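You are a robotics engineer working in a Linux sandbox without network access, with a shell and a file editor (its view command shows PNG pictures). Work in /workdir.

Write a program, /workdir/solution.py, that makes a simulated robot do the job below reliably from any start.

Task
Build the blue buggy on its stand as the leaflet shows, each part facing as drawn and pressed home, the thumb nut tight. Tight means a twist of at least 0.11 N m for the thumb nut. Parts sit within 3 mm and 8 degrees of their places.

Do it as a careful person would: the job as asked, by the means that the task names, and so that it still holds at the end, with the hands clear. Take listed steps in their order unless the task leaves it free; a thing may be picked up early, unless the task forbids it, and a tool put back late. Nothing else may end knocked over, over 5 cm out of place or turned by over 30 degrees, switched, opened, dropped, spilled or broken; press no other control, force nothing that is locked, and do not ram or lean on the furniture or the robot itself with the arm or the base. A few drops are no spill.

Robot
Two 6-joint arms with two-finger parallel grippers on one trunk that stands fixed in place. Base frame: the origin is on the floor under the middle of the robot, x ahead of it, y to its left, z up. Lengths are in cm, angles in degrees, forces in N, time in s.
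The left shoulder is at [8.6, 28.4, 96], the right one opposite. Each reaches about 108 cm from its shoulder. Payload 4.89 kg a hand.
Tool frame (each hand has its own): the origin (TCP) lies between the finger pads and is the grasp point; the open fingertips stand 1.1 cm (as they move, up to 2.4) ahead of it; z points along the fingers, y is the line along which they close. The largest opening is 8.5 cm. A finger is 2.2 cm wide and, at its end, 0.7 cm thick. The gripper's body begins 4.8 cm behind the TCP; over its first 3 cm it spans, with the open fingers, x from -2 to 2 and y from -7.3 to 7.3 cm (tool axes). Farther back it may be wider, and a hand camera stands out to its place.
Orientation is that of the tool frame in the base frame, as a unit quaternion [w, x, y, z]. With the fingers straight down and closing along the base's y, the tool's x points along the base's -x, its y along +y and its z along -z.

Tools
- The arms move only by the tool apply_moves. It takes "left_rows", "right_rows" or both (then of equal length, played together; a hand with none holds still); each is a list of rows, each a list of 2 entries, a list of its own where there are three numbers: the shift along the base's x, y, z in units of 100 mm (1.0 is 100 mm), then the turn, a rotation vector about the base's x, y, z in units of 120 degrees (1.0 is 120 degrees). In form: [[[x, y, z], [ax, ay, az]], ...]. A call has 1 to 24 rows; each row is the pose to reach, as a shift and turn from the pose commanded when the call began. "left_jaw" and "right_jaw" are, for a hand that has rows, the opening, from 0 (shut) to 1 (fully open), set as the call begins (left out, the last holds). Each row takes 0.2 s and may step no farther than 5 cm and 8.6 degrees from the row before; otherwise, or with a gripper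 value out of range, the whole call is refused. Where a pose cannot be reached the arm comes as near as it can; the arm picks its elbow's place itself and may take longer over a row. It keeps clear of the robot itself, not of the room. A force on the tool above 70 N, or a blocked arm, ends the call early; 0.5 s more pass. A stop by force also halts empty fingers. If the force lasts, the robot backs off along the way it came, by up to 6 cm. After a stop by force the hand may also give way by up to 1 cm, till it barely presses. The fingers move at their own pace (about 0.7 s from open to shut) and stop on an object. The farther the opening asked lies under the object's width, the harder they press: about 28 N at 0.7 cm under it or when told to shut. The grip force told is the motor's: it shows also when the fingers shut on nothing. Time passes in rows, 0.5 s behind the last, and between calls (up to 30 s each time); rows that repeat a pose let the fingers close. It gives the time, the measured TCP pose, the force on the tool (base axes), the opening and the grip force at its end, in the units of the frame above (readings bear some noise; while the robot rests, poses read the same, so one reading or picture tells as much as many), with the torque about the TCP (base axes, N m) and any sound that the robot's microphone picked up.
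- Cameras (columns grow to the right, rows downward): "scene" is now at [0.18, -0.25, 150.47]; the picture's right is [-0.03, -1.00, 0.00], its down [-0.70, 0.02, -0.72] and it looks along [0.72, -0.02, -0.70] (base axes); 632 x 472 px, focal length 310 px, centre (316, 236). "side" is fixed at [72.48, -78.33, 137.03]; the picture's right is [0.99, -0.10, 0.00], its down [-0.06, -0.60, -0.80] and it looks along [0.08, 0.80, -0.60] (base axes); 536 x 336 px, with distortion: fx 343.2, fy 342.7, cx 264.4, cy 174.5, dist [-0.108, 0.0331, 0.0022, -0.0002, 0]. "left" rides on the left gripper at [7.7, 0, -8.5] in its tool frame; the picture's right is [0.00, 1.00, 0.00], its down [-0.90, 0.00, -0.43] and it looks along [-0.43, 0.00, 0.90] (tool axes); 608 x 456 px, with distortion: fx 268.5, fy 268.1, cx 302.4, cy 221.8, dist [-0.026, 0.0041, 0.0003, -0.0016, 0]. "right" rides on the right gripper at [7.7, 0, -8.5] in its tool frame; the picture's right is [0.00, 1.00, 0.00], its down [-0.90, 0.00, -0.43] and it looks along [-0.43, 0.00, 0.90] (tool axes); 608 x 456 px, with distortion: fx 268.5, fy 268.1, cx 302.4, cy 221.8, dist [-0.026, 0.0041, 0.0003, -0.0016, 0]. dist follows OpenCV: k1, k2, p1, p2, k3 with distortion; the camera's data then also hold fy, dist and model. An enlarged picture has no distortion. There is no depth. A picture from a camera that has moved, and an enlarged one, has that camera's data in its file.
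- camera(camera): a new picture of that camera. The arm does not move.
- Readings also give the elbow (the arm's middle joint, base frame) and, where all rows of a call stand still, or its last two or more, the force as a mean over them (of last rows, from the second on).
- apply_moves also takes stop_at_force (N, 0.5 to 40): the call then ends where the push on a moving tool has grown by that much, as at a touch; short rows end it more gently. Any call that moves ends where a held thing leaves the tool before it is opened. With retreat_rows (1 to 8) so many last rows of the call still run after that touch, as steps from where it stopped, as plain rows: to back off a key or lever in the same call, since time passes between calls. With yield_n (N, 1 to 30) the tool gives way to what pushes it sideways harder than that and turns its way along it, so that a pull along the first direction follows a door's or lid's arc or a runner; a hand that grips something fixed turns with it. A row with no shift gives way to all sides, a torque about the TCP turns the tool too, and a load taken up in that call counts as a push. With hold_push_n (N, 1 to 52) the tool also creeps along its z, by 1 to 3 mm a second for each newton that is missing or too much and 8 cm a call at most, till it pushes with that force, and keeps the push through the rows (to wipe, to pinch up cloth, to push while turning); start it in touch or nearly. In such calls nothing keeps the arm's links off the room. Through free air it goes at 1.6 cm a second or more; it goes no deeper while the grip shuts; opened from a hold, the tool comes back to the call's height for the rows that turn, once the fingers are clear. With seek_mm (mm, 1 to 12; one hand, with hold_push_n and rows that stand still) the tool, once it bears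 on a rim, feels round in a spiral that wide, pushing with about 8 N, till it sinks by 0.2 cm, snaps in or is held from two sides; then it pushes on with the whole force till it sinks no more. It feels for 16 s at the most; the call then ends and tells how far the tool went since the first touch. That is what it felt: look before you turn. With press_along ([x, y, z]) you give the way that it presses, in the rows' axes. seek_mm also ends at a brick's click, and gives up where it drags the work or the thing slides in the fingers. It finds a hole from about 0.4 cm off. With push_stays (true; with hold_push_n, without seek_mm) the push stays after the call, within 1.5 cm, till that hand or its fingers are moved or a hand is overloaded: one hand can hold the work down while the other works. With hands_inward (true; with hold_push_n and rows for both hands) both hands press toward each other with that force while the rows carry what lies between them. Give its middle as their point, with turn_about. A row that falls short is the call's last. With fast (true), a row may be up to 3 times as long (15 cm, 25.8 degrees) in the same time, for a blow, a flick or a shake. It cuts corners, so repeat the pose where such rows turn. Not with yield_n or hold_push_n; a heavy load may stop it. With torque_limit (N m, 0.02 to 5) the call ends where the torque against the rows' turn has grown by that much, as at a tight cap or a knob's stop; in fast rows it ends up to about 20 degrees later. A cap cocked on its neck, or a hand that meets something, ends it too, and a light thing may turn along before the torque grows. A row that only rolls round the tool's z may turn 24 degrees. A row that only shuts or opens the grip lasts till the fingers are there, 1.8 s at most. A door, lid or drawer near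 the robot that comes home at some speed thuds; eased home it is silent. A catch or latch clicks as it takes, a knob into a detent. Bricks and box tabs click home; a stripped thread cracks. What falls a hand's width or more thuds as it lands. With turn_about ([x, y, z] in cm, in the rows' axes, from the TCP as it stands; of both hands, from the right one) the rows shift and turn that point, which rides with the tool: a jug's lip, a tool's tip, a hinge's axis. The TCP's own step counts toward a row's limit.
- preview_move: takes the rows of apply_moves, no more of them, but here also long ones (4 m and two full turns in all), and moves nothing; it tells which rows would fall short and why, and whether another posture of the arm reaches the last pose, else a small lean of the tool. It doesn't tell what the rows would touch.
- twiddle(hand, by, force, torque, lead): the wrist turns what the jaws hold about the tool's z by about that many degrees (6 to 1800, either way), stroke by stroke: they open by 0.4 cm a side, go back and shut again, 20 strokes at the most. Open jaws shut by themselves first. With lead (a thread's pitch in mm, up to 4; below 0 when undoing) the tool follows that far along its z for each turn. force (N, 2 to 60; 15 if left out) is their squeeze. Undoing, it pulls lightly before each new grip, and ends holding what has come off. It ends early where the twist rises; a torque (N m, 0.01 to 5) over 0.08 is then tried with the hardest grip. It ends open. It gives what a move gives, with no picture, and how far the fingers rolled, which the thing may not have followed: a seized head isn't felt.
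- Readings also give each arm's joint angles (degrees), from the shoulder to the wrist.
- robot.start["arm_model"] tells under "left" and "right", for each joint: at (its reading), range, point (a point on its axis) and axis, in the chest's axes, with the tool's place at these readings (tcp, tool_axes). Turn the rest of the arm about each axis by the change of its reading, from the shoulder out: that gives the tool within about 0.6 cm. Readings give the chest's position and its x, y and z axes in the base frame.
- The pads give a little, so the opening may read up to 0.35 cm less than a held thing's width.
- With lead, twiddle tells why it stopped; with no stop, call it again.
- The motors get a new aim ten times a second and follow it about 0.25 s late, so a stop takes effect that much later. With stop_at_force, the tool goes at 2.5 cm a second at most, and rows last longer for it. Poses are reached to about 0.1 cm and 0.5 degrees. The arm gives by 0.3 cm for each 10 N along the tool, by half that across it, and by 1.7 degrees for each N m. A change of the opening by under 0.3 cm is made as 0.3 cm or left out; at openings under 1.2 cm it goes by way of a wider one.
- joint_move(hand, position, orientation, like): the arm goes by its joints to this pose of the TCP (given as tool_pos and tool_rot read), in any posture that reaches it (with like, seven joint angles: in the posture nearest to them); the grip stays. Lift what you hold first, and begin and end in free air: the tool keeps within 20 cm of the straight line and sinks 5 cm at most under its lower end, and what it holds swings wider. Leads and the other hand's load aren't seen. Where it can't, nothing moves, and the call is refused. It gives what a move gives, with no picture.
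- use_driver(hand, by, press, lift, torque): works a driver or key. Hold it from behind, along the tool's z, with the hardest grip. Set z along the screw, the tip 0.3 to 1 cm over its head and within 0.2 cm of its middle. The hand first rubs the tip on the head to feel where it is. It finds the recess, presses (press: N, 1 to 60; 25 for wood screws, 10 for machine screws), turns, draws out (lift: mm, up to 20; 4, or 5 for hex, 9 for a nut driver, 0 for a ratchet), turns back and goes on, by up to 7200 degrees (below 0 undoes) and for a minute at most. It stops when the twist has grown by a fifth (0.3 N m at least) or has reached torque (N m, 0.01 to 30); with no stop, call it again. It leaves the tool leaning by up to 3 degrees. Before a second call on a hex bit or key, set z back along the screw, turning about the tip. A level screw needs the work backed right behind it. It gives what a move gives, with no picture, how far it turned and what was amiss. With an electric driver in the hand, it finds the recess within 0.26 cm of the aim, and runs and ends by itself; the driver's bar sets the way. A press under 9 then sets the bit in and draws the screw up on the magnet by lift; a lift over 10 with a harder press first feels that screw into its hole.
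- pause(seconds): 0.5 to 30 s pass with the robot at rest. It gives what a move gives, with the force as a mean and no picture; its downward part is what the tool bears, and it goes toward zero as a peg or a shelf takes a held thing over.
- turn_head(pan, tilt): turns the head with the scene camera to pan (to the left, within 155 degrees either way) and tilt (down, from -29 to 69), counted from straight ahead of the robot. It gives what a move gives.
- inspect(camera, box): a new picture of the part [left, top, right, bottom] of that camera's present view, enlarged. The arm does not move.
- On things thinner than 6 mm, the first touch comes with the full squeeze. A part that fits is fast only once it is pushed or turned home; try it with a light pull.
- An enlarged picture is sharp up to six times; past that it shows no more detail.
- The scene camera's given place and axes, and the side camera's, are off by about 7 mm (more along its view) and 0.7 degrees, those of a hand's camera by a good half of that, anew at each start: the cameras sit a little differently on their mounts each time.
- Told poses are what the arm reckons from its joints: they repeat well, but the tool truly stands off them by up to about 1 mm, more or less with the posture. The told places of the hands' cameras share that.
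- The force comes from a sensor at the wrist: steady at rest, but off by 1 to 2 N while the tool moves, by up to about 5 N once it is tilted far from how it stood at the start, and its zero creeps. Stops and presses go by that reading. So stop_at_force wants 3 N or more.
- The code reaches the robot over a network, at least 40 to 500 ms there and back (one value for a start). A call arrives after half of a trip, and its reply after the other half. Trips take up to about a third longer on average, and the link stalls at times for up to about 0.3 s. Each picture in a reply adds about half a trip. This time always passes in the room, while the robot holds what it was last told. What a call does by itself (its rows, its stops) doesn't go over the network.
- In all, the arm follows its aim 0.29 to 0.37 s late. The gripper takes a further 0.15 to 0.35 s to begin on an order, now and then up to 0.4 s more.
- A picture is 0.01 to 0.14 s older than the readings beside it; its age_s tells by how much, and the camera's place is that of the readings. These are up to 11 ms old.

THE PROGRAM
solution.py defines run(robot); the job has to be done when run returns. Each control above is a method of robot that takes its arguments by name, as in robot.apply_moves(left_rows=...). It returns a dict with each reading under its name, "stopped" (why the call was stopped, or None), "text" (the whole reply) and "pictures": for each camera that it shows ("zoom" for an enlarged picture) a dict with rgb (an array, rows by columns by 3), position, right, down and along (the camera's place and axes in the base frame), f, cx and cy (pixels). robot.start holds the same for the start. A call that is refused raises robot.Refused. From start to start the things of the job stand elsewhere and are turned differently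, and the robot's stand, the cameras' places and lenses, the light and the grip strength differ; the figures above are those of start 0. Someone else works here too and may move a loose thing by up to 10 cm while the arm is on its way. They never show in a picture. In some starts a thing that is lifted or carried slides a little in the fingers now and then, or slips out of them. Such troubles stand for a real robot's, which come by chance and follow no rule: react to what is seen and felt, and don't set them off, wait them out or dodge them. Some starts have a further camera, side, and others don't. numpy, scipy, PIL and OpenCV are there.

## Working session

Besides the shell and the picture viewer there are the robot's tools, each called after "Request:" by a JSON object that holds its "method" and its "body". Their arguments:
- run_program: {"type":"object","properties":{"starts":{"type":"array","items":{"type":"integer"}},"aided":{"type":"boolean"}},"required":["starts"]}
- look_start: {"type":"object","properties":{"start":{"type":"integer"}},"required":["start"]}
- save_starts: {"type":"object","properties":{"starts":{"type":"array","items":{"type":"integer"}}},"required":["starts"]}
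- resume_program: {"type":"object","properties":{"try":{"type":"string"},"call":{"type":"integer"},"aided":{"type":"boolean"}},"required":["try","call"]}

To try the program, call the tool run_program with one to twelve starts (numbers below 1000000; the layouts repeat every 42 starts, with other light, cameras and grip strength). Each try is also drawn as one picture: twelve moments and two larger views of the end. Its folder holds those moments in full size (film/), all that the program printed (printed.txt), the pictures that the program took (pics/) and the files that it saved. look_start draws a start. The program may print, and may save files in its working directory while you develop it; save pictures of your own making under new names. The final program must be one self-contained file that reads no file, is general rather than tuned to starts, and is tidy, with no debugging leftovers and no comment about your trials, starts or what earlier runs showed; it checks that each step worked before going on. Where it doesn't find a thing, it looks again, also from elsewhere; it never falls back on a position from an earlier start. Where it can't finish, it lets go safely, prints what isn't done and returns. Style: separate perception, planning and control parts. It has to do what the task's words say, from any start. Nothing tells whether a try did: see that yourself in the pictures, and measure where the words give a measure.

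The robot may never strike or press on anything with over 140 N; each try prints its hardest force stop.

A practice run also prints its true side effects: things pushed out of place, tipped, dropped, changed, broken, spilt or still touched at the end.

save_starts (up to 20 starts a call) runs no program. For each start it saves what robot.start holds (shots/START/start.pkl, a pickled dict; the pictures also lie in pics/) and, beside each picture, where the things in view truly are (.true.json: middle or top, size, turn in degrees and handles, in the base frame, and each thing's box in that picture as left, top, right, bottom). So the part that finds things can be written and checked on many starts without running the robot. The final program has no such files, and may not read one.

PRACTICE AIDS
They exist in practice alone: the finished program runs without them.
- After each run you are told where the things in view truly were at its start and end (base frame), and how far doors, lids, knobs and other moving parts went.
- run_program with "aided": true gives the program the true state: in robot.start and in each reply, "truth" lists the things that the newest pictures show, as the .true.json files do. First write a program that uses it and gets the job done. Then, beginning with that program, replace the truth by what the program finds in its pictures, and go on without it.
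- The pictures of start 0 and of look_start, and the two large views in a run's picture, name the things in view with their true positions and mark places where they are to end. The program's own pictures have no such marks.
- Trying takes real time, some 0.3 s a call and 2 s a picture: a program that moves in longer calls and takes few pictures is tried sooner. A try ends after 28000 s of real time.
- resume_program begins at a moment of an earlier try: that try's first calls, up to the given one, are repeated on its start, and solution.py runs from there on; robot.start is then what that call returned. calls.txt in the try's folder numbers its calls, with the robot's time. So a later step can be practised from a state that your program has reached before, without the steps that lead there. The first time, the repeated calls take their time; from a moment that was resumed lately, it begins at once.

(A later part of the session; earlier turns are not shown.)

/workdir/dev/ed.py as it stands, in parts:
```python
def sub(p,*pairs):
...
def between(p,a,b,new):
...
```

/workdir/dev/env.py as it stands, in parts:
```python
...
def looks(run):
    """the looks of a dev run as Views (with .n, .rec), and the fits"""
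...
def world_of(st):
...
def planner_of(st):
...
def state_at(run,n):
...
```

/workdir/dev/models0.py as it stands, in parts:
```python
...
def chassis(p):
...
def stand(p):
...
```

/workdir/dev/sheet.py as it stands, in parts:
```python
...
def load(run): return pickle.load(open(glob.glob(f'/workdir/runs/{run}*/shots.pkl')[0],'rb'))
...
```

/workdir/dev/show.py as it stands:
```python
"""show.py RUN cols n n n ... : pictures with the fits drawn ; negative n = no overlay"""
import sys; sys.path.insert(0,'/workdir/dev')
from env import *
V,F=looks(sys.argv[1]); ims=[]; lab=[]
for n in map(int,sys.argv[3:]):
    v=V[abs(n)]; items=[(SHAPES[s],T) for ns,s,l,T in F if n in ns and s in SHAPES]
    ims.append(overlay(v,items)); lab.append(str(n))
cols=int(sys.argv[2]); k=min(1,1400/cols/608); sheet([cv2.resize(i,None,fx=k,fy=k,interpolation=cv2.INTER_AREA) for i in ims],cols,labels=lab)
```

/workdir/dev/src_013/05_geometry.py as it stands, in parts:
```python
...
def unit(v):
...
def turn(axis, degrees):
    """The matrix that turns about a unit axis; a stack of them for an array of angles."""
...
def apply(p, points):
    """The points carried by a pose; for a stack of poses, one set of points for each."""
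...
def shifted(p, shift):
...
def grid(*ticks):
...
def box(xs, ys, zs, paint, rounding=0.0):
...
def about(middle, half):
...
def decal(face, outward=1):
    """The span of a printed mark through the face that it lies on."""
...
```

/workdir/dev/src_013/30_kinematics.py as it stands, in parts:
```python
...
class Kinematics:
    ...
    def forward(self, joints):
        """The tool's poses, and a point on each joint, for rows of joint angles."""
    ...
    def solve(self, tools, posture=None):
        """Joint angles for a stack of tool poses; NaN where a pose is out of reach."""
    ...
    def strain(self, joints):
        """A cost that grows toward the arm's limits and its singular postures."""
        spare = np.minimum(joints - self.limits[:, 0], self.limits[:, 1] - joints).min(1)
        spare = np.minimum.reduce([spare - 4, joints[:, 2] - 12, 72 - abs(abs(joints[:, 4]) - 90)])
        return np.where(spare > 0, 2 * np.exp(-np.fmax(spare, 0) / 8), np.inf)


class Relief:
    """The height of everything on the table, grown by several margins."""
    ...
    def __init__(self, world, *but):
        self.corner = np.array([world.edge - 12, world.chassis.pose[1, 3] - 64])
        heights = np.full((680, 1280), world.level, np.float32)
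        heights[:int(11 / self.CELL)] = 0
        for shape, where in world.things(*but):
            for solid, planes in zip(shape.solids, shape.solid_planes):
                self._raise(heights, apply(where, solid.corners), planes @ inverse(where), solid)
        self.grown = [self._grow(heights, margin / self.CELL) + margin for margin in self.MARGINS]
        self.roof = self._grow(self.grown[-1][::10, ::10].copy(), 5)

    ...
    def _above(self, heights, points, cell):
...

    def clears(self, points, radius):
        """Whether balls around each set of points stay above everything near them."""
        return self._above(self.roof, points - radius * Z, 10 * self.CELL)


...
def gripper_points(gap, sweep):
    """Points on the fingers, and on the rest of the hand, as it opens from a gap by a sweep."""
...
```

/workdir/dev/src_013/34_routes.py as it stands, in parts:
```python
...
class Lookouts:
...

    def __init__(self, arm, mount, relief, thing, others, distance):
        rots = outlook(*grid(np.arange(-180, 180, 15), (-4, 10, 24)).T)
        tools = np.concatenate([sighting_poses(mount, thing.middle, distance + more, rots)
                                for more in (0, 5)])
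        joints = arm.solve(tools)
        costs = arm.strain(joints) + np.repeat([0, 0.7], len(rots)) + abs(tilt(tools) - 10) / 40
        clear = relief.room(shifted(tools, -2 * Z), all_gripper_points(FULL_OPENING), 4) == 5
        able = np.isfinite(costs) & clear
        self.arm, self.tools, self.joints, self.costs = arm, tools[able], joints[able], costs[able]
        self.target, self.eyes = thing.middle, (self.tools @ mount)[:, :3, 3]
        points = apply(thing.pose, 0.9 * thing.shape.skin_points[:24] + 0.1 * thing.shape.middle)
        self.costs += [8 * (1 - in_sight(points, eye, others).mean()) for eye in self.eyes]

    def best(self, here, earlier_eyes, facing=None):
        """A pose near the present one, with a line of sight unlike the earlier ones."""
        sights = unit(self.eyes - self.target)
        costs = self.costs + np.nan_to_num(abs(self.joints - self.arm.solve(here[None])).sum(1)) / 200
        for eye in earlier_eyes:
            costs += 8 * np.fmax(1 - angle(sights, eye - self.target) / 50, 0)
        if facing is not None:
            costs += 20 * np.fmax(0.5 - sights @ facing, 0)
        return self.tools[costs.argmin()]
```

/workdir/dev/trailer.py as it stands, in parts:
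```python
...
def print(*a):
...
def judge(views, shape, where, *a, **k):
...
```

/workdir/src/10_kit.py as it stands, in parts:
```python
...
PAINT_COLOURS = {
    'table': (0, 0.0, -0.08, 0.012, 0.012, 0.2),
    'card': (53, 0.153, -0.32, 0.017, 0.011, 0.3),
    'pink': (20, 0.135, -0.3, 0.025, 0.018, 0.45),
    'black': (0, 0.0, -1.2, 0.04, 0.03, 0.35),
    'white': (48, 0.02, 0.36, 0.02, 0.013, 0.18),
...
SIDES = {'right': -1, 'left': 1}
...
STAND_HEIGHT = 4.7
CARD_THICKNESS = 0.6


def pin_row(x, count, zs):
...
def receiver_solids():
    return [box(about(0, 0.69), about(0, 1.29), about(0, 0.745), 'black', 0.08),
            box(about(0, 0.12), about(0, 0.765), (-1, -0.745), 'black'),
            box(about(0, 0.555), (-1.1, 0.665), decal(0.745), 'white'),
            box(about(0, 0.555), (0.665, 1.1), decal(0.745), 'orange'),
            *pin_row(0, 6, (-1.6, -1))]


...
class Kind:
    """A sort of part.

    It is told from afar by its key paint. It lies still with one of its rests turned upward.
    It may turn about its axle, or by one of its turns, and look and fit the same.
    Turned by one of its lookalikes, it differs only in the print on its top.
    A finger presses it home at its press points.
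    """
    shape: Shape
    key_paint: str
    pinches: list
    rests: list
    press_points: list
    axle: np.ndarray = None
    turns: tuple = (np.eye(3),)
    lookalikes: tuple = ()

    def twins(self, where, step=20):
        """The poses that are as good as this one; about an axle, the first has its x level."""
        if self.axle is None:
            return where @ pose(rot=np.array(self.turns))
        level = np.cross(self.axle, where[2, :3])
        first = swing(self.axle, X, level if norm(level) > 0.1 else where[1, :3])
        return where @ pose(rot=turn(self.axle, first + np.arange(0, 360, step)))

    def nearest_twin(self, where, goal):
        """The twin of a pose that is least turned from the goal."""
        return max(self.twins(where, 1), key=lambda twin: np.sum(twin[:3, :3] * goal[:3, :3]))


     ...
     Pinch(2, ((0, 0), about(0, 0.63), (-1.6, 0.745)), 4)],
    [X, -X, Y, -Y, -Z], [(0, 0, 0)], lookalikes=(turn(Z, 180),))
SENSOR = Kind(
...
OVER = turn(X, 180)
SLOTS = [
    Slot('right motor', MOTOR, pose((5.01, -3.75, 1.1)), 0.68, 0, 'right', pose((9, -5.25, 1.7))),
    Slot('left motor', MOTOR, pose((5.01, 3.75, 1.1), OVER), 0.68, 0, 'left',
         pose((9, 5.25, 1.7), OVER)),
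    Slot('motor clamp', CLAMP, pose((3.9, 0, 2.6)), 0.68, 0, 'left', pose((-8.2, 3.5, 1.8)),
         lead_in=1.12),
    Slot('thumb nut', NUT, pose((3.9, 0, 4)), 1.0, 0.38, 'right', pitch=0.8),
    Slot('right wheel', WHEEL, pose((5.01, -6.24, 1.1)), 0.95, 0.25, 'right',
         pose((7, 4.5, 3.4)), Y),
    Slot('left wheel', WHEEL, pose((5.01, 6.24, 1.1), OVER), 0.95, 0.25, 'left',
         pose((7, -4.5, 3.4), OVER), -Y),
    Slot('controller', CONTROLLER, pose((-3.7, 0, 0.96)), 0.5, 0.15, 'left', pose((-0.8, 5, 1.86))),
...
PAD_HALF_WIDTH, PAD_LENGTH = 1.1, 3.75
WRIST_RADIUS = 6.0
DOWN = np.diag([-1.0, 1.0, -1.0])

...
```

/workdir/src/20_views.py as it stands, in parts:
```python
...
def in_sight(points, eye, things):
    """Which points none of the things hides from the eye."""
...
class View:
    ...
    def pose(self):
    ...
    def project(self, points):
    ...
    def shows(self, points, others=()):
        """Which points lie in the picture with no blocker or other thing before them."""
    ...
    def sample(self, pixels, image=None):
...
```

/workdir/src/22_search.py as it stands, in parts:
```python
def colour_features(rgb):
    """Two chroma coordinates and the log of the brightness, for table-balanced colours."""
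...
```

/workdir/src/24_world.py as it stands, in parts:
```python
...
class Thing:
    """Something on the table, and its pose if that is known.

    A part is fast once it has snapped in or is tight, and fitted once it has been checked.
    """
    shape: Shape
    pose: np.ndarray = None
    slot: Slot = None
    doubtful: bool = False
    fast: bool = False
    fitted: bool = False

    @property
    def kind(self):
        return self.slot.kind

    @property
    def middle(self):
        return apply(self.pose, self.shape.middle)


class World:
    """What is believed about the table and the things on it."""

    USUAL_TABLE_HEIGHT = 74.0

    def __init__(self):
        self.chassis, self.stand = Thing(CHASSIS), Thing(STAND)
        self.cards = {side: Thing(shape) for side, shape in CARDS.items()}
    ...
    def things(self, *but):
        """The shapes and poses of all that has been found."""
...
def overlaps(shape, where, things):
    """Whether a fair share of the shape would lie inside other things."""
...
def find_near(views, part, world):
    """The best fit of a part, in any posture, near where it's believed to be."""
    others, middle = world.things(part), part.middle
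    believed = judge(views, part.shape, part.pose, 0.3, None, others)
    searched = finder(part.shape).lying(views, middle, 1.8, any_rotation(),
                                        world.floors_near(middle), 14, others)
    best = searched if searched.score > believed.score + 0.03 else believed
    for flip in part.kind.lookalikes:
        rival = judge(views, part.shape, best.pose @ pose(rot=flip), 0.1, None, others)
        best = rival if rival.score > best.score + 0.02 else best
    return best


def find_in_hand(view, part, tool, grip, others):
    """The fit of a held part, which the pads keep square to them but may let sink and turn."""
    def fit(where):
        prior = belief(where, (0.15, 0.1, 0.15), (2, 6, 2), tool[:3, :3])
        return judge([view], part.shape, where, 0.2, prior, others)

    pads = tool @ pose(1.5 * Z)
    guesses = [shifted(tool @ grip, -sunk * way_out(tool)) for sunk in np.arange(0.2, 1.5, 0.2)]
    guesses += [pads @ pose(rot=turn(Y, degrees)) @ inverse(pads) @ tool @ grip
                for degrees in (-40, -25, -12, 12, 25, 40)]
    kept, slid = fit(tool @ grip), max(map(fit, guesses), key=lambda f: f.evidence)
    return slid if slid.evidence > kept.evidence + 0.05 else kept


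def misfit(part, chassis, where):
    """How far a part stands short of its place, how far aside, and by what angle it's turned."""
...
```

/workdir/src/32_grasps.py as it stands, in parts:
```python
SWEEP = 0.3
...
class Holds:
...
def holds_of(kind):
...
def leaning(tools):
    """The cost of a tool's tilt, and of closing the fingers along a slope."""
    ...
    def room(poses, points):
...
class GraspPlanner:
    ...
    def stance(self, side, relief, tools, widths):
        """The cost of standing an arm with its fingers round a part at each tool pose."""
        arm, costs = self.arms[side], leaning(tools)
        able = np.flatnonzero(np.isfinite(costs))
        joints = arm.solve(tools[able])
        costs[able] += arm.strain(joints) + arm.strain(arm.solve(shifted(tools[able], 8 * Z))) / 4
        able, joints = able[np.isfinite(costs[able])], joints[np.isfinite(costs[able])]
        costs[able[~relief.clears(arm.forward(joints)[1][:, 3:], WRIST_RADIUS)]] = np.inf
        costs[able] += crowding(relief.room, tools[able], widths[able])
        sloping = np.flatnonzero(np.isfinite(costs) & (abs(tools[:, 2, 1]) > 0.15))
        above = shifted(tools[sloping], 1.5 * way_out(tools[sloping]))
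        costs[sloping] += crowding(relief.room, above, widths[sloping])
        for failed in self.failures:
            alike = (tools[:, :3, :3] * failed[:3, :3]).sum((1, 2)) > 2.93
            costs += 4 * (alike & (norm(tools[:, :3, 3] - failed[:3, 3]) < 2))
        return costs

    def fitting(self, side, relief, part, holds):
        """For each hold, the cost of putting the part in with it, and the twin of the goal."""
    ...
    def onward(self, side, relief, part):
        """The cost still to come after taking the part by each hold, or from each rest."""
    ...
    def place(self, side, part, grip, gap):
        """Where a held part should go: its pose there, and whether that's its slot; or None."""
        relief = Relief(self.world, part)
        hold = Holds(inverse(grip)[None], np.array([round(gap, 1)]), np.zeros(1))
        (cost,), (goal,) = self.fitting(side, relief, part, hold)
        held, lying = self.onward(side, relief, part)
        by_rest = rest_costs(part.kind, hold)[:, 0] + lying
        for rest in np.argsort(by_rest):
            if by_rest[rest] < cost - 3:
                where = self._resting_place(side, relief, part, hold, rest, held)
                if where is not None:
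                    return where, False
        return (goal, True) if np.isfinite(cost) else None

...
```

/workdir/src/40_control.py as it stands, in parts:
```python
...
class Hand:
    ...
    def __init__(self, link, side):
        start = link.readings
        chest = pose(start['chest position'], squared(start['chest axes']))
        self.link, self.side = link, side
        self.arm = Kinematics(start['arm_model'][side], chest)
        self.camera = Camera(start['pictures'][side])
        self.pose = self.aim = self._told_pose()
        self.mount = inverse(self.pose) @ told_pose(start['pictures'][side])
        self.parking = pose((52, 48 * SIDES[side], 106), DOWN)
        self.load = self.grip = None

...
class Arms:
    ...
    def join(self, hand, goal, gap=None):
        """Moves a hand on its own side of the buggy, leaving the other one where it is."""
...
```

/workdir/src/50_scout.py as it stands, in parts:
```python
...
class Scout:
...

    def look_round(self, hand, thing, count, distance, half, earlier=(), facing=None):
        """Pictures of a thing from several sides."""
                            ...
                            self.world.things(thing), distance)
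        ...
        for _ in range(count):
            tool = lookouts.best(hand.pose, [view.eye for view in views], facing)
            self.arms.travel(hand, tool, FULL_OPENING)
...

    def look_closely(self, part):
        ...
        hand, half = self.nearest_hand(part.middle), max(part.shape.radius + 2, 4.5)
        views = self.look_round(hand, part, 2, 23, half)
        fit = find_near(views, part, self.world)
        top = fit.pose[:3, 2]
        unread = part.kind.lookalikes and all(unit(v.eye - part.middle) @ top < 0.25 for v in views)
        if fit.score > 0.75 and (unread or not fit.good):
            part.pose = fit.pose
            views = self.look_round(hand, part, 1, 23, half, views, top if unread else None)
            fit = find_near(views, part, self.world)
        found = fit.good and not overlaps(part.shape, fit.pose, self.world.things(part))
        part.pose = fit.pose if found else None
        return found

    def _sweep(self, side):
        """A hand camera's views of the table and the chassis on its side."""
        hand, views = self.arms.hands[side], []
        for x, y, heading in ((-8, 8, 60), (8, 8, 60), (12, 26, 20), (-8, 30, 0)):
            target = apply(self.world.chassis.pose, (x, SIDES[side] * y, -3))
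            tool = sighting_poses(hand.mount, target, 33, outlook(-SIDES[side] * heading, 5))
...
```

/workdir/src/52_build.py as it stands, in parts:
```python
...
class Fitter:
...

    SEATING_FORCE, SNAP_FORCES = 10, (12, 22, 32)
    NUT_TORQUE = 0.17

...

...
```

View /workdir/v.png

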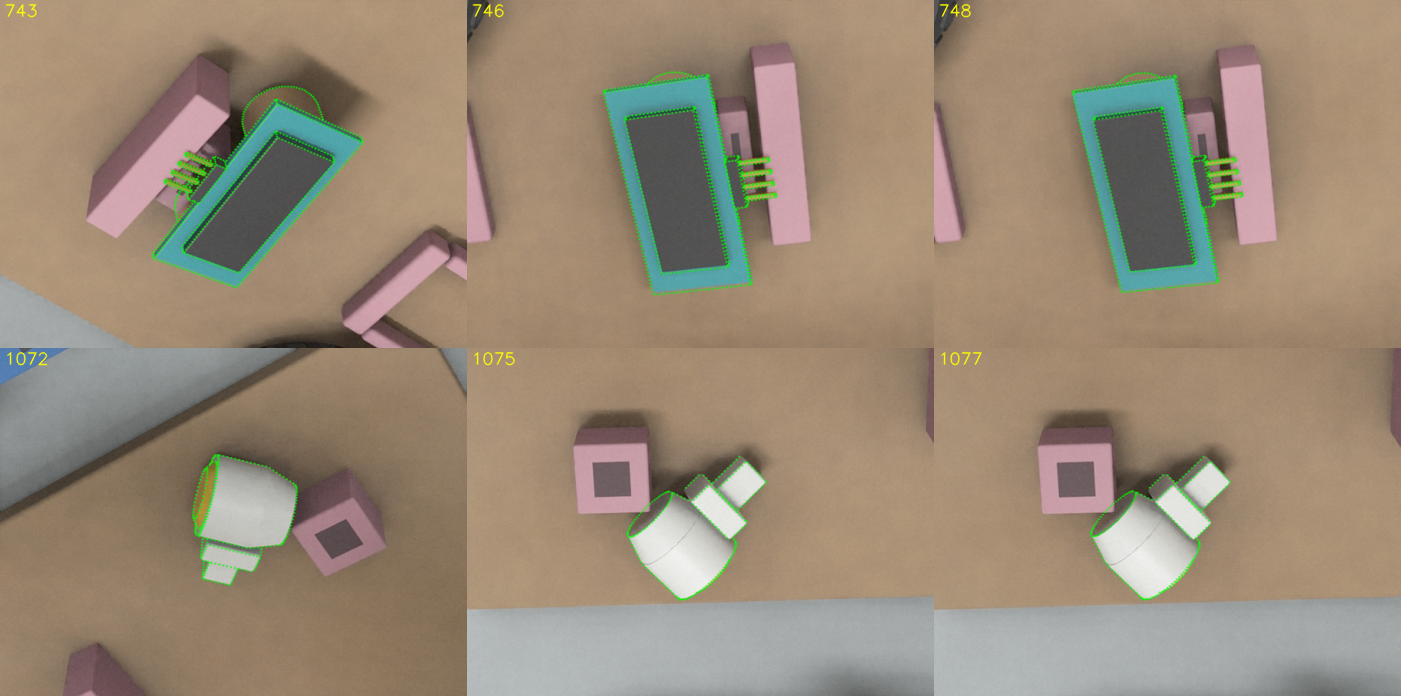

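```bash
cd /workdir/dev; cat > r4.py <<'E'
from env import *
for run,n,i in (('017_start5',748,10),('017_start7',1077,12)):
    w,P=planner_of(state_at(run,n)['state']); p=w.parts[i]
    relief=Relief(w,p); H=holds_of(p.kind); print(p.pose)
    for side in SIDES:
        held,lying=P.onward(side,relief,p); print(side,'lying',lying,'finite held',np.isfinite(held).sum())
        T=p.pose@H.poses; a=P.arms[side]; j=a.solve(T)
        for width in np.unique(H.widths):
            m=(H.widths==width)&np.isfinite(leaning(T)); f,h=gripper_points(width,SWEEP)
            rf,rh=relief.room(T[m],f),relief.room(T[m],h); st=np.isfinite(a.strain(j[m])); st2=np.isfinite(a.strain(a.solve(shifted(T[m],8*Z))))
            s=P.stance(side,relief,T[m],H.widths[m])
            print('  w',width,m.sum(),'reach',st.sum(),(st&st2).sum(),'fingers',(rf>0).sum(),'hand',(rh>1).sum(),'both',((rf>0)&(rh>1)).sum(),'stance',np.isfinite(s).sum(),'onward',np.isfinite(s+held[m]).sum())
E
python3 r4.py
```

```text
[[ 0.18 -0.05  0.98 83.  ]
 [-0.02 -1.   -0.05 15.59]
 [ 0.98 -0.01 -0.18 76.04]
 [ 0.    0.    0.    1.  ]]
right lying [ inf 34.6] finite held 2599
  w 1.4649999999999999 0 reach 0 0 fingers 0 hand 0 both 0 stance 0 onward 0
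  w 2.945 1382 reach 400 385 fingers 0 hand 908 both 0 stance 0 onward 0
  w 4.5 1750 reach 822 780 fingers 758 hand 1376 both 665 stance 218 onward 0
left lying [ inf 34.6] finite held 2571
  w 1.4649999999999999 0 reach 0 0 fingers 0 hand 0 both 0 stance 0 onward 0
  w 2.945 1382 reach 1220 1156 fingers 0 hand 908 both 0 stance 0 onward 0
  w 4.5 1750 reach 581 581 fingers 758 hand 1376 both 665 stance 207 onward 0
[[-0.68 -0.14 -0.72 70.43]
 [ 0.73 -0.14 -0.67 10.63]
 [-0.   -0.98  0.2  75.41]
 [ 0.    0.    0.    1.  ]]
right lying [18.2  29.66 42.54 42.54] finite held 5209
  w 1.6 0 reach 0 0 fingers 0 hand 0 both 0 stance 0 onward 0
  w 1.73 1832 reach 1101 1063 fingers 0 hand 1167 both 0 stance 0 onward 0
  w 2.8499999999999996 1350 reach 1110 1015 fingers 0 hand 795 both 0 stance 0 onward 0
left lying [18.07 29.67 42.41 42.41] finite held 5445
  w 1.6 0 reach 0 0 fingers 0 hand 0 both 0 stance 0 onward 0
  w 1.73 1832 reach 1832 1832 fingers 0 hand 1167 both 0 stance 0 onward 0
  w 2.8499999999999996 1350 reach 1030 1030 fingers 0 hand 795 both 0 stance 0 onward 0
```

```bash
cd /workdir/dev; cat > f1.py <<'E'
from ed import *
K='/workdir/src/10_kit.py'; W='/workdir/src/24_world.py'; N='/workdir/src/30_kinematics.py'; G='/workdir/src/32_grasps.py'; R='/workdir/src/34_routes.py'; C='/workdir/src/40_control.py'; S='/workdir/src/50_scout.py'; B='/workdir/src/52_build.py'
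sub(K,
("""            box(about(0, 0.555), (-1.1, 0.665), decal(0.745), 'white'),
            box(about(0, 0.555), (0.665, 1.1), decal(0.745), 'orange'),
""","""            box(about(0, 0.555), about(0, 1.1), decal(0.745), 'white'),
"""),
("    Turned by one of its lookalikes, it differs only in the print on its top.\n","    If it has a mark, only that orange spot on its top tells it from its half turn.\n"),
("    lookalikes: tuple = ()\n","    mark: tuple = None\n"),
("lookalikes=(turn(Z, 180),))","mark=(0, 0.72, 0.75))"),
("""pose((5.01, -6.24, 1.1)), 0.95, 0.25, 'right',
         pose((7, 4.5, 3.4)), Y),""","""pose((5.01, -6.24, 1.1)), 0.65, 0.25, 'right',
         pose((7, 4.5, 3.4)), Y, lead_in=0.3),"""),
("""pose((5.01, 6.24, 1.1), OVER), 0.95, 0.25, 'left',
         pose((7, -4.5, 3.4), OVER), -Y),""","""pose((5.01, 6.24, 1.1), OVER), 0.65, 0.25, 'left',
         pose((7, -4.5, 3.4), OVER), -Y, lead_in=0.3),"""),
("CARD_THICKNESS = 0.6\n","CARD_THICKNESS = 0.6\nROOM_TO_WALL = 72\n"),
("WRIST_RADIUS = 6.0\n","WRIST_RADIUS, ARM_RADIUS = 6.0, 11.0\n"))
sub(W,
("""    A part is fast once it has snapped in or is tight, and fitted once it has been checked.
""","""    A part is fast once it has snapped in or is tight, and fitted once it has been checked.
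    It's unread while its mark hasn't been seen.
"""),
("    doubtful: bool = False\n","    doubtful: bool = False\n    unread: bool = False\n"),
("""    best = searched if searched.score > believed.score + 0.03 else believed
    for flip in part.kind.lookalikes:
        rival = judge(views, part.shape, best.pose @ pose(rot=flip), 0.1, None, others)
        best = rival if rival.score > best.score + 0.02 else best
    return best
""","""    return searched if searched.score > believed.score + 0.03 else believed


def read_mark(views, part, world):
    \"\"\"Gives a marked part the half turn that it may need; tells whether its mark shows.\"\"\"
    if part.kind.mark is None:
        return True
    rivals = part.pose @ pose(rot=turn(Z, [0, 180]))
    spots = apply(rivals, part.kind.mark + grid(*[(-0.12, 0, 0.12)] * 2, [0]))
    lead = 0.0
    for view in views:
        if unit(view.eye - part.middle) @ part.pose[:3, 2] > 0.25 and \\
                view.shows(np.concatenate(spots), world.things(part)).all():
            colours = colour_features(view.sample(view.project(spots)) / view.camera.white)
            orange = np.median(colours @ turn(Z, PAINT_COLOURS['orange'][0]) @ X, axis=1)
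            lead = max(lead, orange[0] - orange[1], key=abs)
    part.pose = rivals[int(lead < -0.1)]
    return abs(lead) > 0.1
"""))
sub(N,
("        return np.where(spare > 0, 2 * np.exp(-np.fmax(spare, 0) / 8), np.inf)\n",
"""        ease = np.exp(-np.fmax(spare, 0) / 8)
        return np.where(spare > 0, 2 * ease + 8 * ease ** 4, np.inf)
"""),
("""        self.corner = np.array([world.edge - 12, world.chassis.pose[1, 3] - 64])
""","""        self.corner = np.array([world.edge - 12, world.chassis.pose[1, 3] - 64])
        self.wall = world.stand.pose[1, 3] + ROOM_TO_WALL
"""),
('''    def clears(self, points, radius):
        """Whether balls around each set of points stay above everything near them."""
        return self._above(self.roof, points - radius * Z, 10 * self.CELL)
''','''    def admits(self, arm, joints):
        """For rows of joint angles, whether the arm stays off the wall and above everything."""
        points = arm.forward(np.nan_to_num(joints))[1]
        return np.all(points[..., 1] < self.wall - ARM_RADIUS, axis=1) & \\
            self._above(self.roof, points[:, 3:] - WRIST_RADIUS * Z, 10 * self.CELL)
'''))
sub(G,
("arm.strain(arm.solve(shifted(tools[able], 8 * Z))) / 4","arm.strain(arm.solve(shifted(tools[able], 6 * Z))) / 2"),
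("~relief.clears(arm.forward(joints)[1][:, 3:], WRIST_RADIUS)","~relief.admits(arm, joints)"))
sub(R,
("relief.clears(arm.forward(joints)[1][:, 3:], WRIST_RADIUS).all() and \\\n                    np.all","relief.admits(arm, joints).all() and np.all"),
("able = np.isfinite(costs) & clear\n","able = np.isfinite(costs) & clear & relief.admits(arm, joints)\n"))
sub(C,("pose((52, 48 * SIDES[side], 106), DOWN)","pose((52, 47 * SIDES[side], 106), DOWN)"))
sub(S,
("""        top = fit.pose[:3, 2]
        unread = part.kind.lookalikes and all(unit(v.eye - part.middle) @ top < 0.25 for v in views)
        if fit.score > 0.75 and (unread or not fit.good):
            part.pose = fit.pose
            views = self.look_round(hand, part, 1, 23, half, views, top if unread else None)
            fit = find_near(views, part, self.world)
        found = fit.good and not overlaps(part.shape, fit.pose, self.world.things(part))
        part.pose = fit.pose if found else None
        return found
""","""        part.pose = fit.pose
        unread = not read_mark(views, part, self.world) and part.pose[2, 2] > -0.5
        if fit.score > 0.75 and (unread or not fit.good):
            facing = part.pose[:3, 2] if unread else None
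            views = self.look_round(hand, part, 1, 23, half, views, facing)
            fit = find_near(views, part, self.world)
            part.pose = fit.pose
        part.unread = not read_mark(views, part, self.world)
        if not fit.good or overlaps(part.shape, fit.pose, self.world.things(part)):
            part.pose = None
        return part.pose is not None
"""),
("""        part.pose = fit.pose
        return misfit(part, chassis.pose, fit.pose)""","""        part.pose = fit.pose
        read_mark(views, part, world)
        return misfit(part, chassis.pose, part.pose)"""))
sub(B,("SNAP_FORCES = 10, (12, 22, 32)","SNAP_FORCES = 10, (12, 16, 20, 25, 32)"))
E
python3 f1.py; cat ed.py
cat > m1.py <<'E'
from env import *
for run in sorted(glob.glob('/workdir/runs/017*')):
    run=os.path.basename(run); V,F=looks(run); out=[]
    for ns,s,l,T in F:
        if s=='receiver' and l in('find_near','_check'):
            vs=[V[n] for n in ns]; w=world_of(vs[-1].rec['state']); p=w.parts[9]; p.pose=T
            rivals = p.pose @ pose(rot=turn(Z, [0, 180])); spots = apply(rivals, p.kind.mark + grid(*[(-0.12, 0, 0.12)] * 2, [0])); ls=[]
            for view in vs:
                f=unit(view.eye - p.middle) @ p.pose[:3, 2]
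                if f>.15:
                    c=colour_features(view.sample(view.project(spots)) / view.camera.white); o=np.median(c@turn(Z,49)@X,axis=1)
                    ls.append(f"{f:.2f}:{o[0]-o[1]:.2f}{'' if view.shows(np.concatenate(spots), w.things(p)).all() else 'h'}")
            out.append(f'{ns[-1]}['+' '.join(ls)+']')
    print(run,' '.join(out[:14]))
E
python3 m1.py
```

```text
def sub(p,*pairs):
    p='/workdir/'+p; s=open(p).read()
    for a,b in pairs:
        assert s.count(a)==1,(p,a,s.count(a))
        s=s.replace(a,b)
    open(p,'w').write(s)
def between(p,a,b,new):
    p='/workdir/'+p; s=open(p).read(); i=s.index(a); j=s.index(b,i) if b else len(s)
    open(p,'w').write(s[:i]+new+s[j:])
017_start0 
017_start1 Traceback (most recent call last):
  File "/workdir/dev/f1.py", line 3, in <module>
    sub(K,
    ~~~^^^
    ("""            box(about(0, 0.555), (-1.1, 0.665), decal(0.745), 'white'),
    ^^^^^^^^^^^^^^^^^^^^^^^^^^^^^^^^^^^^^^^^^^^^^^^^^^^^^^^^^^^^^^^^^^^^^^^^^^^
    ...<12 lines>...
    ("CARD_THICKNESS = 0.6\n","CARD_THICKNESS = 0.6\nROOM_TO_WALL = 72\n"),
    ^^^^^^^^^^^^^^^^^^^^^^^^^^^^^^^^^^^^^^^^^^^^^^^^^^^^^^^^^^^^^^^^^^^^^^^
    ("WRIST_RADIUS = 6.0\n","WRIST_RADIUS, ARM_RADIUS = 6.0, 11.0\n"))
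    ^^^^^^^^^^^^^^^^^^^^^^^^^^^^^^^^^^^^^^^^^^^^^^^^^^^^^^^^^^^^^^^^^^
  File "/workdir/dev/ed.py", line 2, in sub
    p='/workdir/'+p; s=open(p).read()
                       ~~~~^^^
FileNotFoundError: [Errno 2] No such file or directory: '/workdir//workdir/src/10_kit.py'
Traceback (most recent call last):
  File "/workdir/dev/m1.py", line 7, in <module>
    rivals = p.pose @ pose(rot=turn(Z, [0, 180])); spots = apply(rivals, p.kind.mark + grid(*[(-0.12, 0, 0.12)] * 2, [0])); ls=[]
                                                                         ^^^^^^^^^^^
AttributeError: 'Kind' object has no attribute 'mark'
```

```bash
cd /workdir/dev; sed -i "s#p='/workdir/'+p;#p=p if p[0]=='/' else '/workdir/'+p;#" ed.py; cat >> ed.py <<'E'
K,V,F,W,N,G,R,C,S,B=(f'src/{n}.py' for n in '10_kit 20_views 22_search 24_world 30_kinematics 32_grasps 34_routes 40_control 50_scout 52_build'.split()); GEO='src/05_geometry.py'
E
python3 f1.py; python3 m1.py
```

```text
017_start0 
017_start1 
017_start2 90[] 93[0.53:-0.26] 509[] 518[] 521[0.60:-0.25h] 536[] 545[0.18:-0.16] 549[0.19:-0.16 0.60:-0.34] 572[0.60:-0.30] 593[] 595[] 615[0.38:-0.17] 618[0.35:-0.16] 636[]
017_start3 94[] 99[] 104[0.59:0.30] 462[] 465[0.51:-0.20] 487[0.48:-0.24] 505[0.55:-0.27] 536[0.80:-0.42 0.81:-0.27] 536[0.80:-0.42 0.81:-0.27] 550[0.81:-0.42 0.81:-0.28] 550[0.81:-0.42 0.81:-0.28] 564[0.81:-0.42 0.81:-0.29] 564[0.81:-0.42 0.81:-0.29]
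017_start5 102[] 106[0.54:0.25] 684[0.41:0.24] 712[0.61:0.33] 739[0.80:0.42 0.82:0.26] 739[0.82:0.41 0.82:0.26]
017_start6 95[0.21:0.12] 98[0.22:0.11 0.54:0.27] 438[] 442[] 462[] 464[0.17:0.06 0.77:0.26] 491[0.40:0.24] 515[0.82:0.38 0.66:0.28] 515[0.82:0.38 0.66:0.28]
017_start7 95[] 100[0.19:0.11] 102[0.18:0.11 0.36:0.21] 394[] 398[] 419[0.35:0.22] 438[0.16:0.07] 441[0.16:0.07 0.56:0.23] 463[0.16:0.08] 466[0.17:0.07 0.56:0.23] 488[0.17:-0.08] 490[0.17:-0.08 0.56:-0.23] 512[] 515[]
017_start8 95[] 99[0.43:0.26] 416[] 419[0.50:0.27h] 442[] 444[] 463[] 467[] 489[0.15:-0.05] 491[0.56:-0.21h] 512[0.16:-0.06] 516[0.47:-0.20] 535[] 540[0.53:-0.21]
```

```bash
cd /workdir/dev; cat > m2.py <<'E'
from env import *
for run,n in (('017_start2',521),('017_start8',419),('017_start8',491)):
    V,F=looks(run); v=V[n]; w=world_of(v.rec['state']); p=w.parts[9]; p.pose=[T for ns,s,l,T in F if ns[-1]==n and l=='find_near'][-1]
    spots = np.concatenate(apply(p.pose @ pose(rot=turn(Z, [0, 180])), p.kind.mark + grid(*[(-0.12, 0, 0.12)] * 2, [0])))
    print(run,n,p.middle,v.shows(spots).mean(),[(i,round(in_sight(spots,v.eye,[t]).mean(),2)) for i,t in enumerate(w.things(p)) if not in_sight(spots,v.eye,[t]).all()])
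E
python3 m2.py
```

```text
017_start2 521 [ 75.53 -23.84  75.87] 1.0 [(2, np.float64(0.94))]
017_start8 419 [64.66  3.07 75.22] 1.0 [(0, np.float64(0.83))]
017_start8 491 [64.61  3.11 74.65] 1.0 [(0, np.float64(0.0))]
```

```bash
cd /workdir; python3 dev/show.py 017_start8 3 419 491 516
```

```text
(no output)
```

View /workdir/v.png

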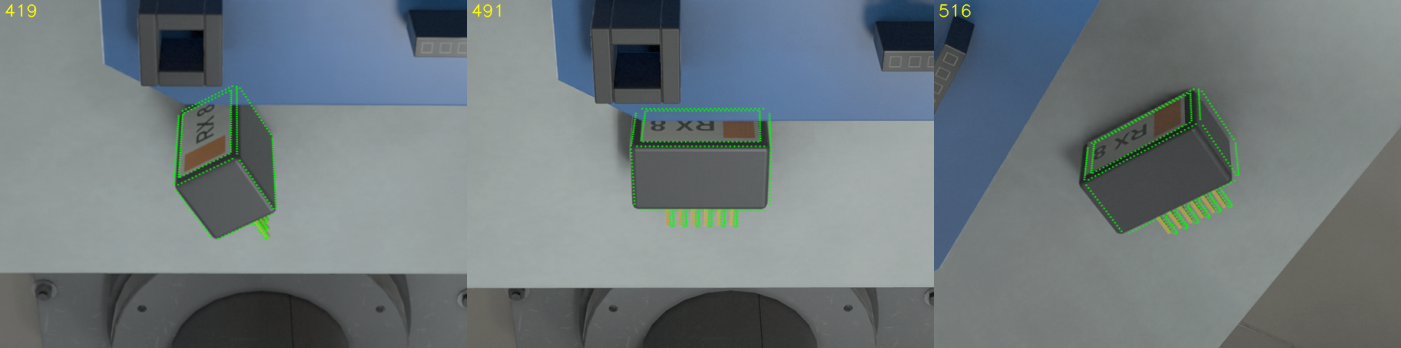

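```bash
cd /workdir/dev; cat > f2.py <<'E'
from ed import *
sub(W,
('''        return apply(self.pose, self.shape.middle)


class World''','''        return apply(self.pose, self.shape.middle)

    @property
    def mark_spots(self):
        """Points on a part's mark, and where they would lie after a half turn."""
        return apply(self.pose @ pose(rot=turn(Z, [0, 180])),
                     self.kind.mark + grid((-0.25, 0, 0.25), (-0.12, 0, 0.12), [0]))


class World'''))
between(W,"    rivals = part.pose @ pose(rot=turn(Z, [0, 180]))","\n\ndef find_in_hand",'''    spots, lead = part.mark_spots, 0.0
    for view in views:
        seen = np.array([view.shows(spot, world.things(part)) for spot in spots])
        if unit(view.eye - part.middle) @ part.pose[:3, 2] > 0.25 and seen.sum(1).min() > 2:
            colours = colour_features(view.sample(view.project(spots)) / view.camera.white)
            orange = np.average(colours @ turn(Z, PAINT_COLOURS['orange'][0]) @ X, 1, seen)
            lead = max(lead, orange[0] - orange[1], key=abs)
    if lead < -0.1:
        part.pose = part.pose @ pose(rot=turn(Z, 180))
    return abs(lead) > 0.1
''')
sub(R,
("def __init__(self, arm, mount, relief, thing, others, distance):","def __init__(self, arm, mount, relief, thing, others, distance):"),
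("""        points = apply(thing.pose, 0.9 * thing.shape.skin_points[:24] + 0.1 * thing.shape.middle)
""","""        points = apply(thing.pose, 0.9 * thing.shape.skin_points[:24] + 0.1 * thing.shape.middle)
        if thing.unread:
            points = np.concatenate(thing.mark_spots)
            self.costs += 20 * np.fmax(0.5 - unit(self.eyes - self.target) @ thing.pose[:3, 2], 0)
"""),
("def best(self, here, earlier_eyes, facing=None):","def best(self, here, earlier_eyes):"),
("""        if facing is not None:
            costs += 20 * np.fmax(0.5 - sights @ facing, 0)
""",""))
sub(S,
("half, earlier=(), facing=None):","half, earlier=()):"),
("[view.eye for view in views], facing)","[view.eye for view in views])"))
between(S,"        views = self.look_round(hand, part, 2, 23, half)\n","        if not fit.good or overlaps",'''        views, part.unread = [], False
        for count in (2, 1):
            views = self.look_round(hand, part, count, 23, half, views)
            fit = find_near(views, part, self.world)
            part.pose = fit.pose
            part.unread = not read_mark(views, part, self.world)
            if fit.score < 0.75 or fit.good and (not part.unread or part.pose[2, 2] < -0.5):
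                break
''')
sub(G,("""        (cost,), (goal,) = self.fitting(side, relief, part, hold)
""","""        (cost,), (goal,) = self.fitting(side, relief, part, hold)
        cost = np.inf if part.unread else cost
"""))
E
python3 f2.py
cat > r5.py <<'E'
from env import *
import copy
def moved(st,d):
    st=copy.deepcopy(st); s=lambda T: None if T is None else shifted(T,d)
    st['chassis'],st['stand']=s(st['chassis']),s(st['stand']); st['cards']={k:s(v) for k,v in st['cards'].items()}
    st['parts']=[(s(p[0]),)+tuple(p[1:]) for p in st['parts']]; st['edge']+=d[0]; st['bare']=st['bare']+d[:2]; return st
if __name__=='__main__':
  files=sorted(glob.glob('/workdir/runs/017_start6/state_*.pkl'),key=lambda f:int(f.split('_')[-1][:-4]))
  for i,f in enumerate(files):
    st=pickle.load(open(f,'rb'))
    if i in(1,5,12) and 0: continue
    print(SLOTS[i].name)
    for x,y in ((78.3,-5),(78.3,10),(83.3,0),(83.3,5)):
        w,P=planner_of(moved(st,np.array([x,y,0])-st['chassis'][:3,3]*[1,1,0])); p=w.parts[i]; relief=Relief(w,p)
        print('   ',x,y,*[f"{side} best {P.fitting(side,relief,p,holds_of(p.kind))[0].min():.1f} {P.onward(side,relief,p)[1].round()}" for side in SIDES])
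E
time python3 r5.py
```

```text
right motor
    78.3 -5 right best 1.6 [13. 45. 28.] left best 2.0 [13. 47. 30.]
    78.3 10 right best 1.8 [13. 45. 28.] left best 1.7 [13. 46. 29.]
    83.3 0 right best 1.8 [13. 45. 28.] left best 2.3 [13. 48. 31.]
    83.3 5 right best 2.0 [13. 45. 28.] left best 1.9 [13. 47. 30.]
left motor
    78.3 -5 right best 1.7 [47. 13. 30.] left best 1.8 [45. 13. 28.]
    78.3 10 right best 2.5 [48. 14. 31.] left best 1.6 [45. 13. 28.]
    83.3 0 right best 2.3 [48. 13. 31.] left best 1.8 [45. 13. 28.]
    83.3 5 right best 2.8 [48. 14. 31.] left best 1.8 [45. 13. 28.]
motor clamp
    78.3 -5 right best 0.7 [17.] left best 1.0 [18.]
    78.3 10 right best 1.4 [18.] left best 0.7 [17.]
    83.3 0 right best 1.3 [18.] left best 1.3 [18.]
    83.3 5 right best 2.0 [19.] left best 1.0 [18.]
thumb nut
    78.3 -5 right best 0.3 [10. 46. 26. 14.] left best 1.4 [12. 47. 27. 15.]
    78.3 10 right best inf [inf inf inf inf] left best 0.2 [10. 46. 26. 14.]
    83.3 0 right best inf [inf inf inf inf] left best inf [inf inf inf inf]
    83.3 5 right best inf [inf inf inf inf] left best 1.0 [11. 47. 27. 15.]
right wheel
    78.3 -5 right best 1.8 [17. inf] left best inf [inf inf]
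    78.3 10 right best 1.9 [17. inf] left best inf [inf inf]
    83.3 0 right best 1.9 [17. inf] left best inf [inf inf]
    83.3 5 right best 1.9 [17. inf] left best inf [inf inf]
left wheel
    78.3 -5 right best inf [inf inf] left best 1.9 [17. inf]
    78.3 10 right best inf [inf inf] left best 1.8 [17. inf]
    83.3 0 right best inf [inf inf] left best 1.9 [17. inf]
    83.3 5 right best inf [inf inf] left best 1.9 [17. inf]
controller
    78.3 -5 right best 3.4 [inf] left best 3.4 [inf]
    78.3 10 right best 3.4 [inf] left best 3.4 [inf]
    83.3 0 right best 3.4 [inf] left best 3.4 [inf]
    83.3 5 right best 3.4 [inf] left best 3.4 [inf]
driver shield
    78.3 -5 right best 0.4 [11.] left best 0.5 [11.]
    78.3 10 right best 0.5 [11.] left best 0.4 [11.]
    83.3 0 right best 0.5 [11.] left best 0.5 [11.]
    83.3 5 right best 0.6 [11.] left best 0.5 [11.]
battery pack
    78.3 -5 right best 2.2 [14. 28. 25. 39.] left best 3.2 [15. 29. 25. 39.]
    78.3 10 right best 3.9 [16. 30. 25. 39.] left best 2.1 [13. 27. 25. 39.]
    83.3 0 right best 3.4 [15. 29. 25. 39.] left best 3.4 [15. 29. 25. 39.]
    83.3 5 right best 4.1 [16. 30. 25. 39.] left best 3.1 [15. 29. 25. 39.]
receiver
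    78.3 -5 right best 1.3 [55. 21. 43. 43. 38.] left best 1.4 [55. 21. 43. 43. 38.]
    78.3 10 right best 1.6 [55. 21. 43. 43. 38.] left best 1.3 [38. 21. 43. 43. 38.]
    83.3 0 right best 1.5 [55. 21. 43. 43. 38.] left best 1.5 [55. 21. 43. 43. 38.]
    83.3 5 right best 1.7 [55. 21. 43. 43. 38.] left best 1.3 [55. 21. 43. 43. 38.]
distance sensor
    78.3 -5 right best 0.6 [21. 35.] left best 0.6 [21. 35.]
    78.3 10 right best 0.6 [inf 35.] left best 0.6 [24. 35.]
    83.3 0 right best 0.6 [25. 35.] left best 0.6 [25. 35.]
    83.3 5 right best 0.6 [inf 35.] left best 0.6 [22. 35.]
right lamp
    78.3 -5 right best 0.2 [30. 18. 42. 42.] left best 0.2 [30. 20. 44. 44.]
    78.3 10 right best 0.2 [30. 18. 42. 42.] left best 0.2 [30. 18. 42. 42.]
    83.3 0 right best 0.2 [30. 18. 42. 42.] left best 0.2 [30. 20. 44. 44.]
    83.3 5 right best 0.2 [30. 18. 42. 42.] left best 0.2 [30. 18. 43. 43.]
left lamp
    78.3 -5 right best 0.2 [18. 30. 42. 42.] left best 0.2 [18. 30. 42. 42.]
    78.3 10 right best 0.2 [78. 30. 54. 54.] left best 0.2 [18. 30. 42. 42.]
    83.3 0 right best 0.2 [20. 30. 44. 44.] left best 0.2 [18. 30. 42. 42.]
    83.3 5 right best 0.2 [78. 30. 54. 54.] left best 0.2 [18. 30. 42. 42.]
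real	1m30.242s
user	1m37.364s
sys	0m0.195s
```

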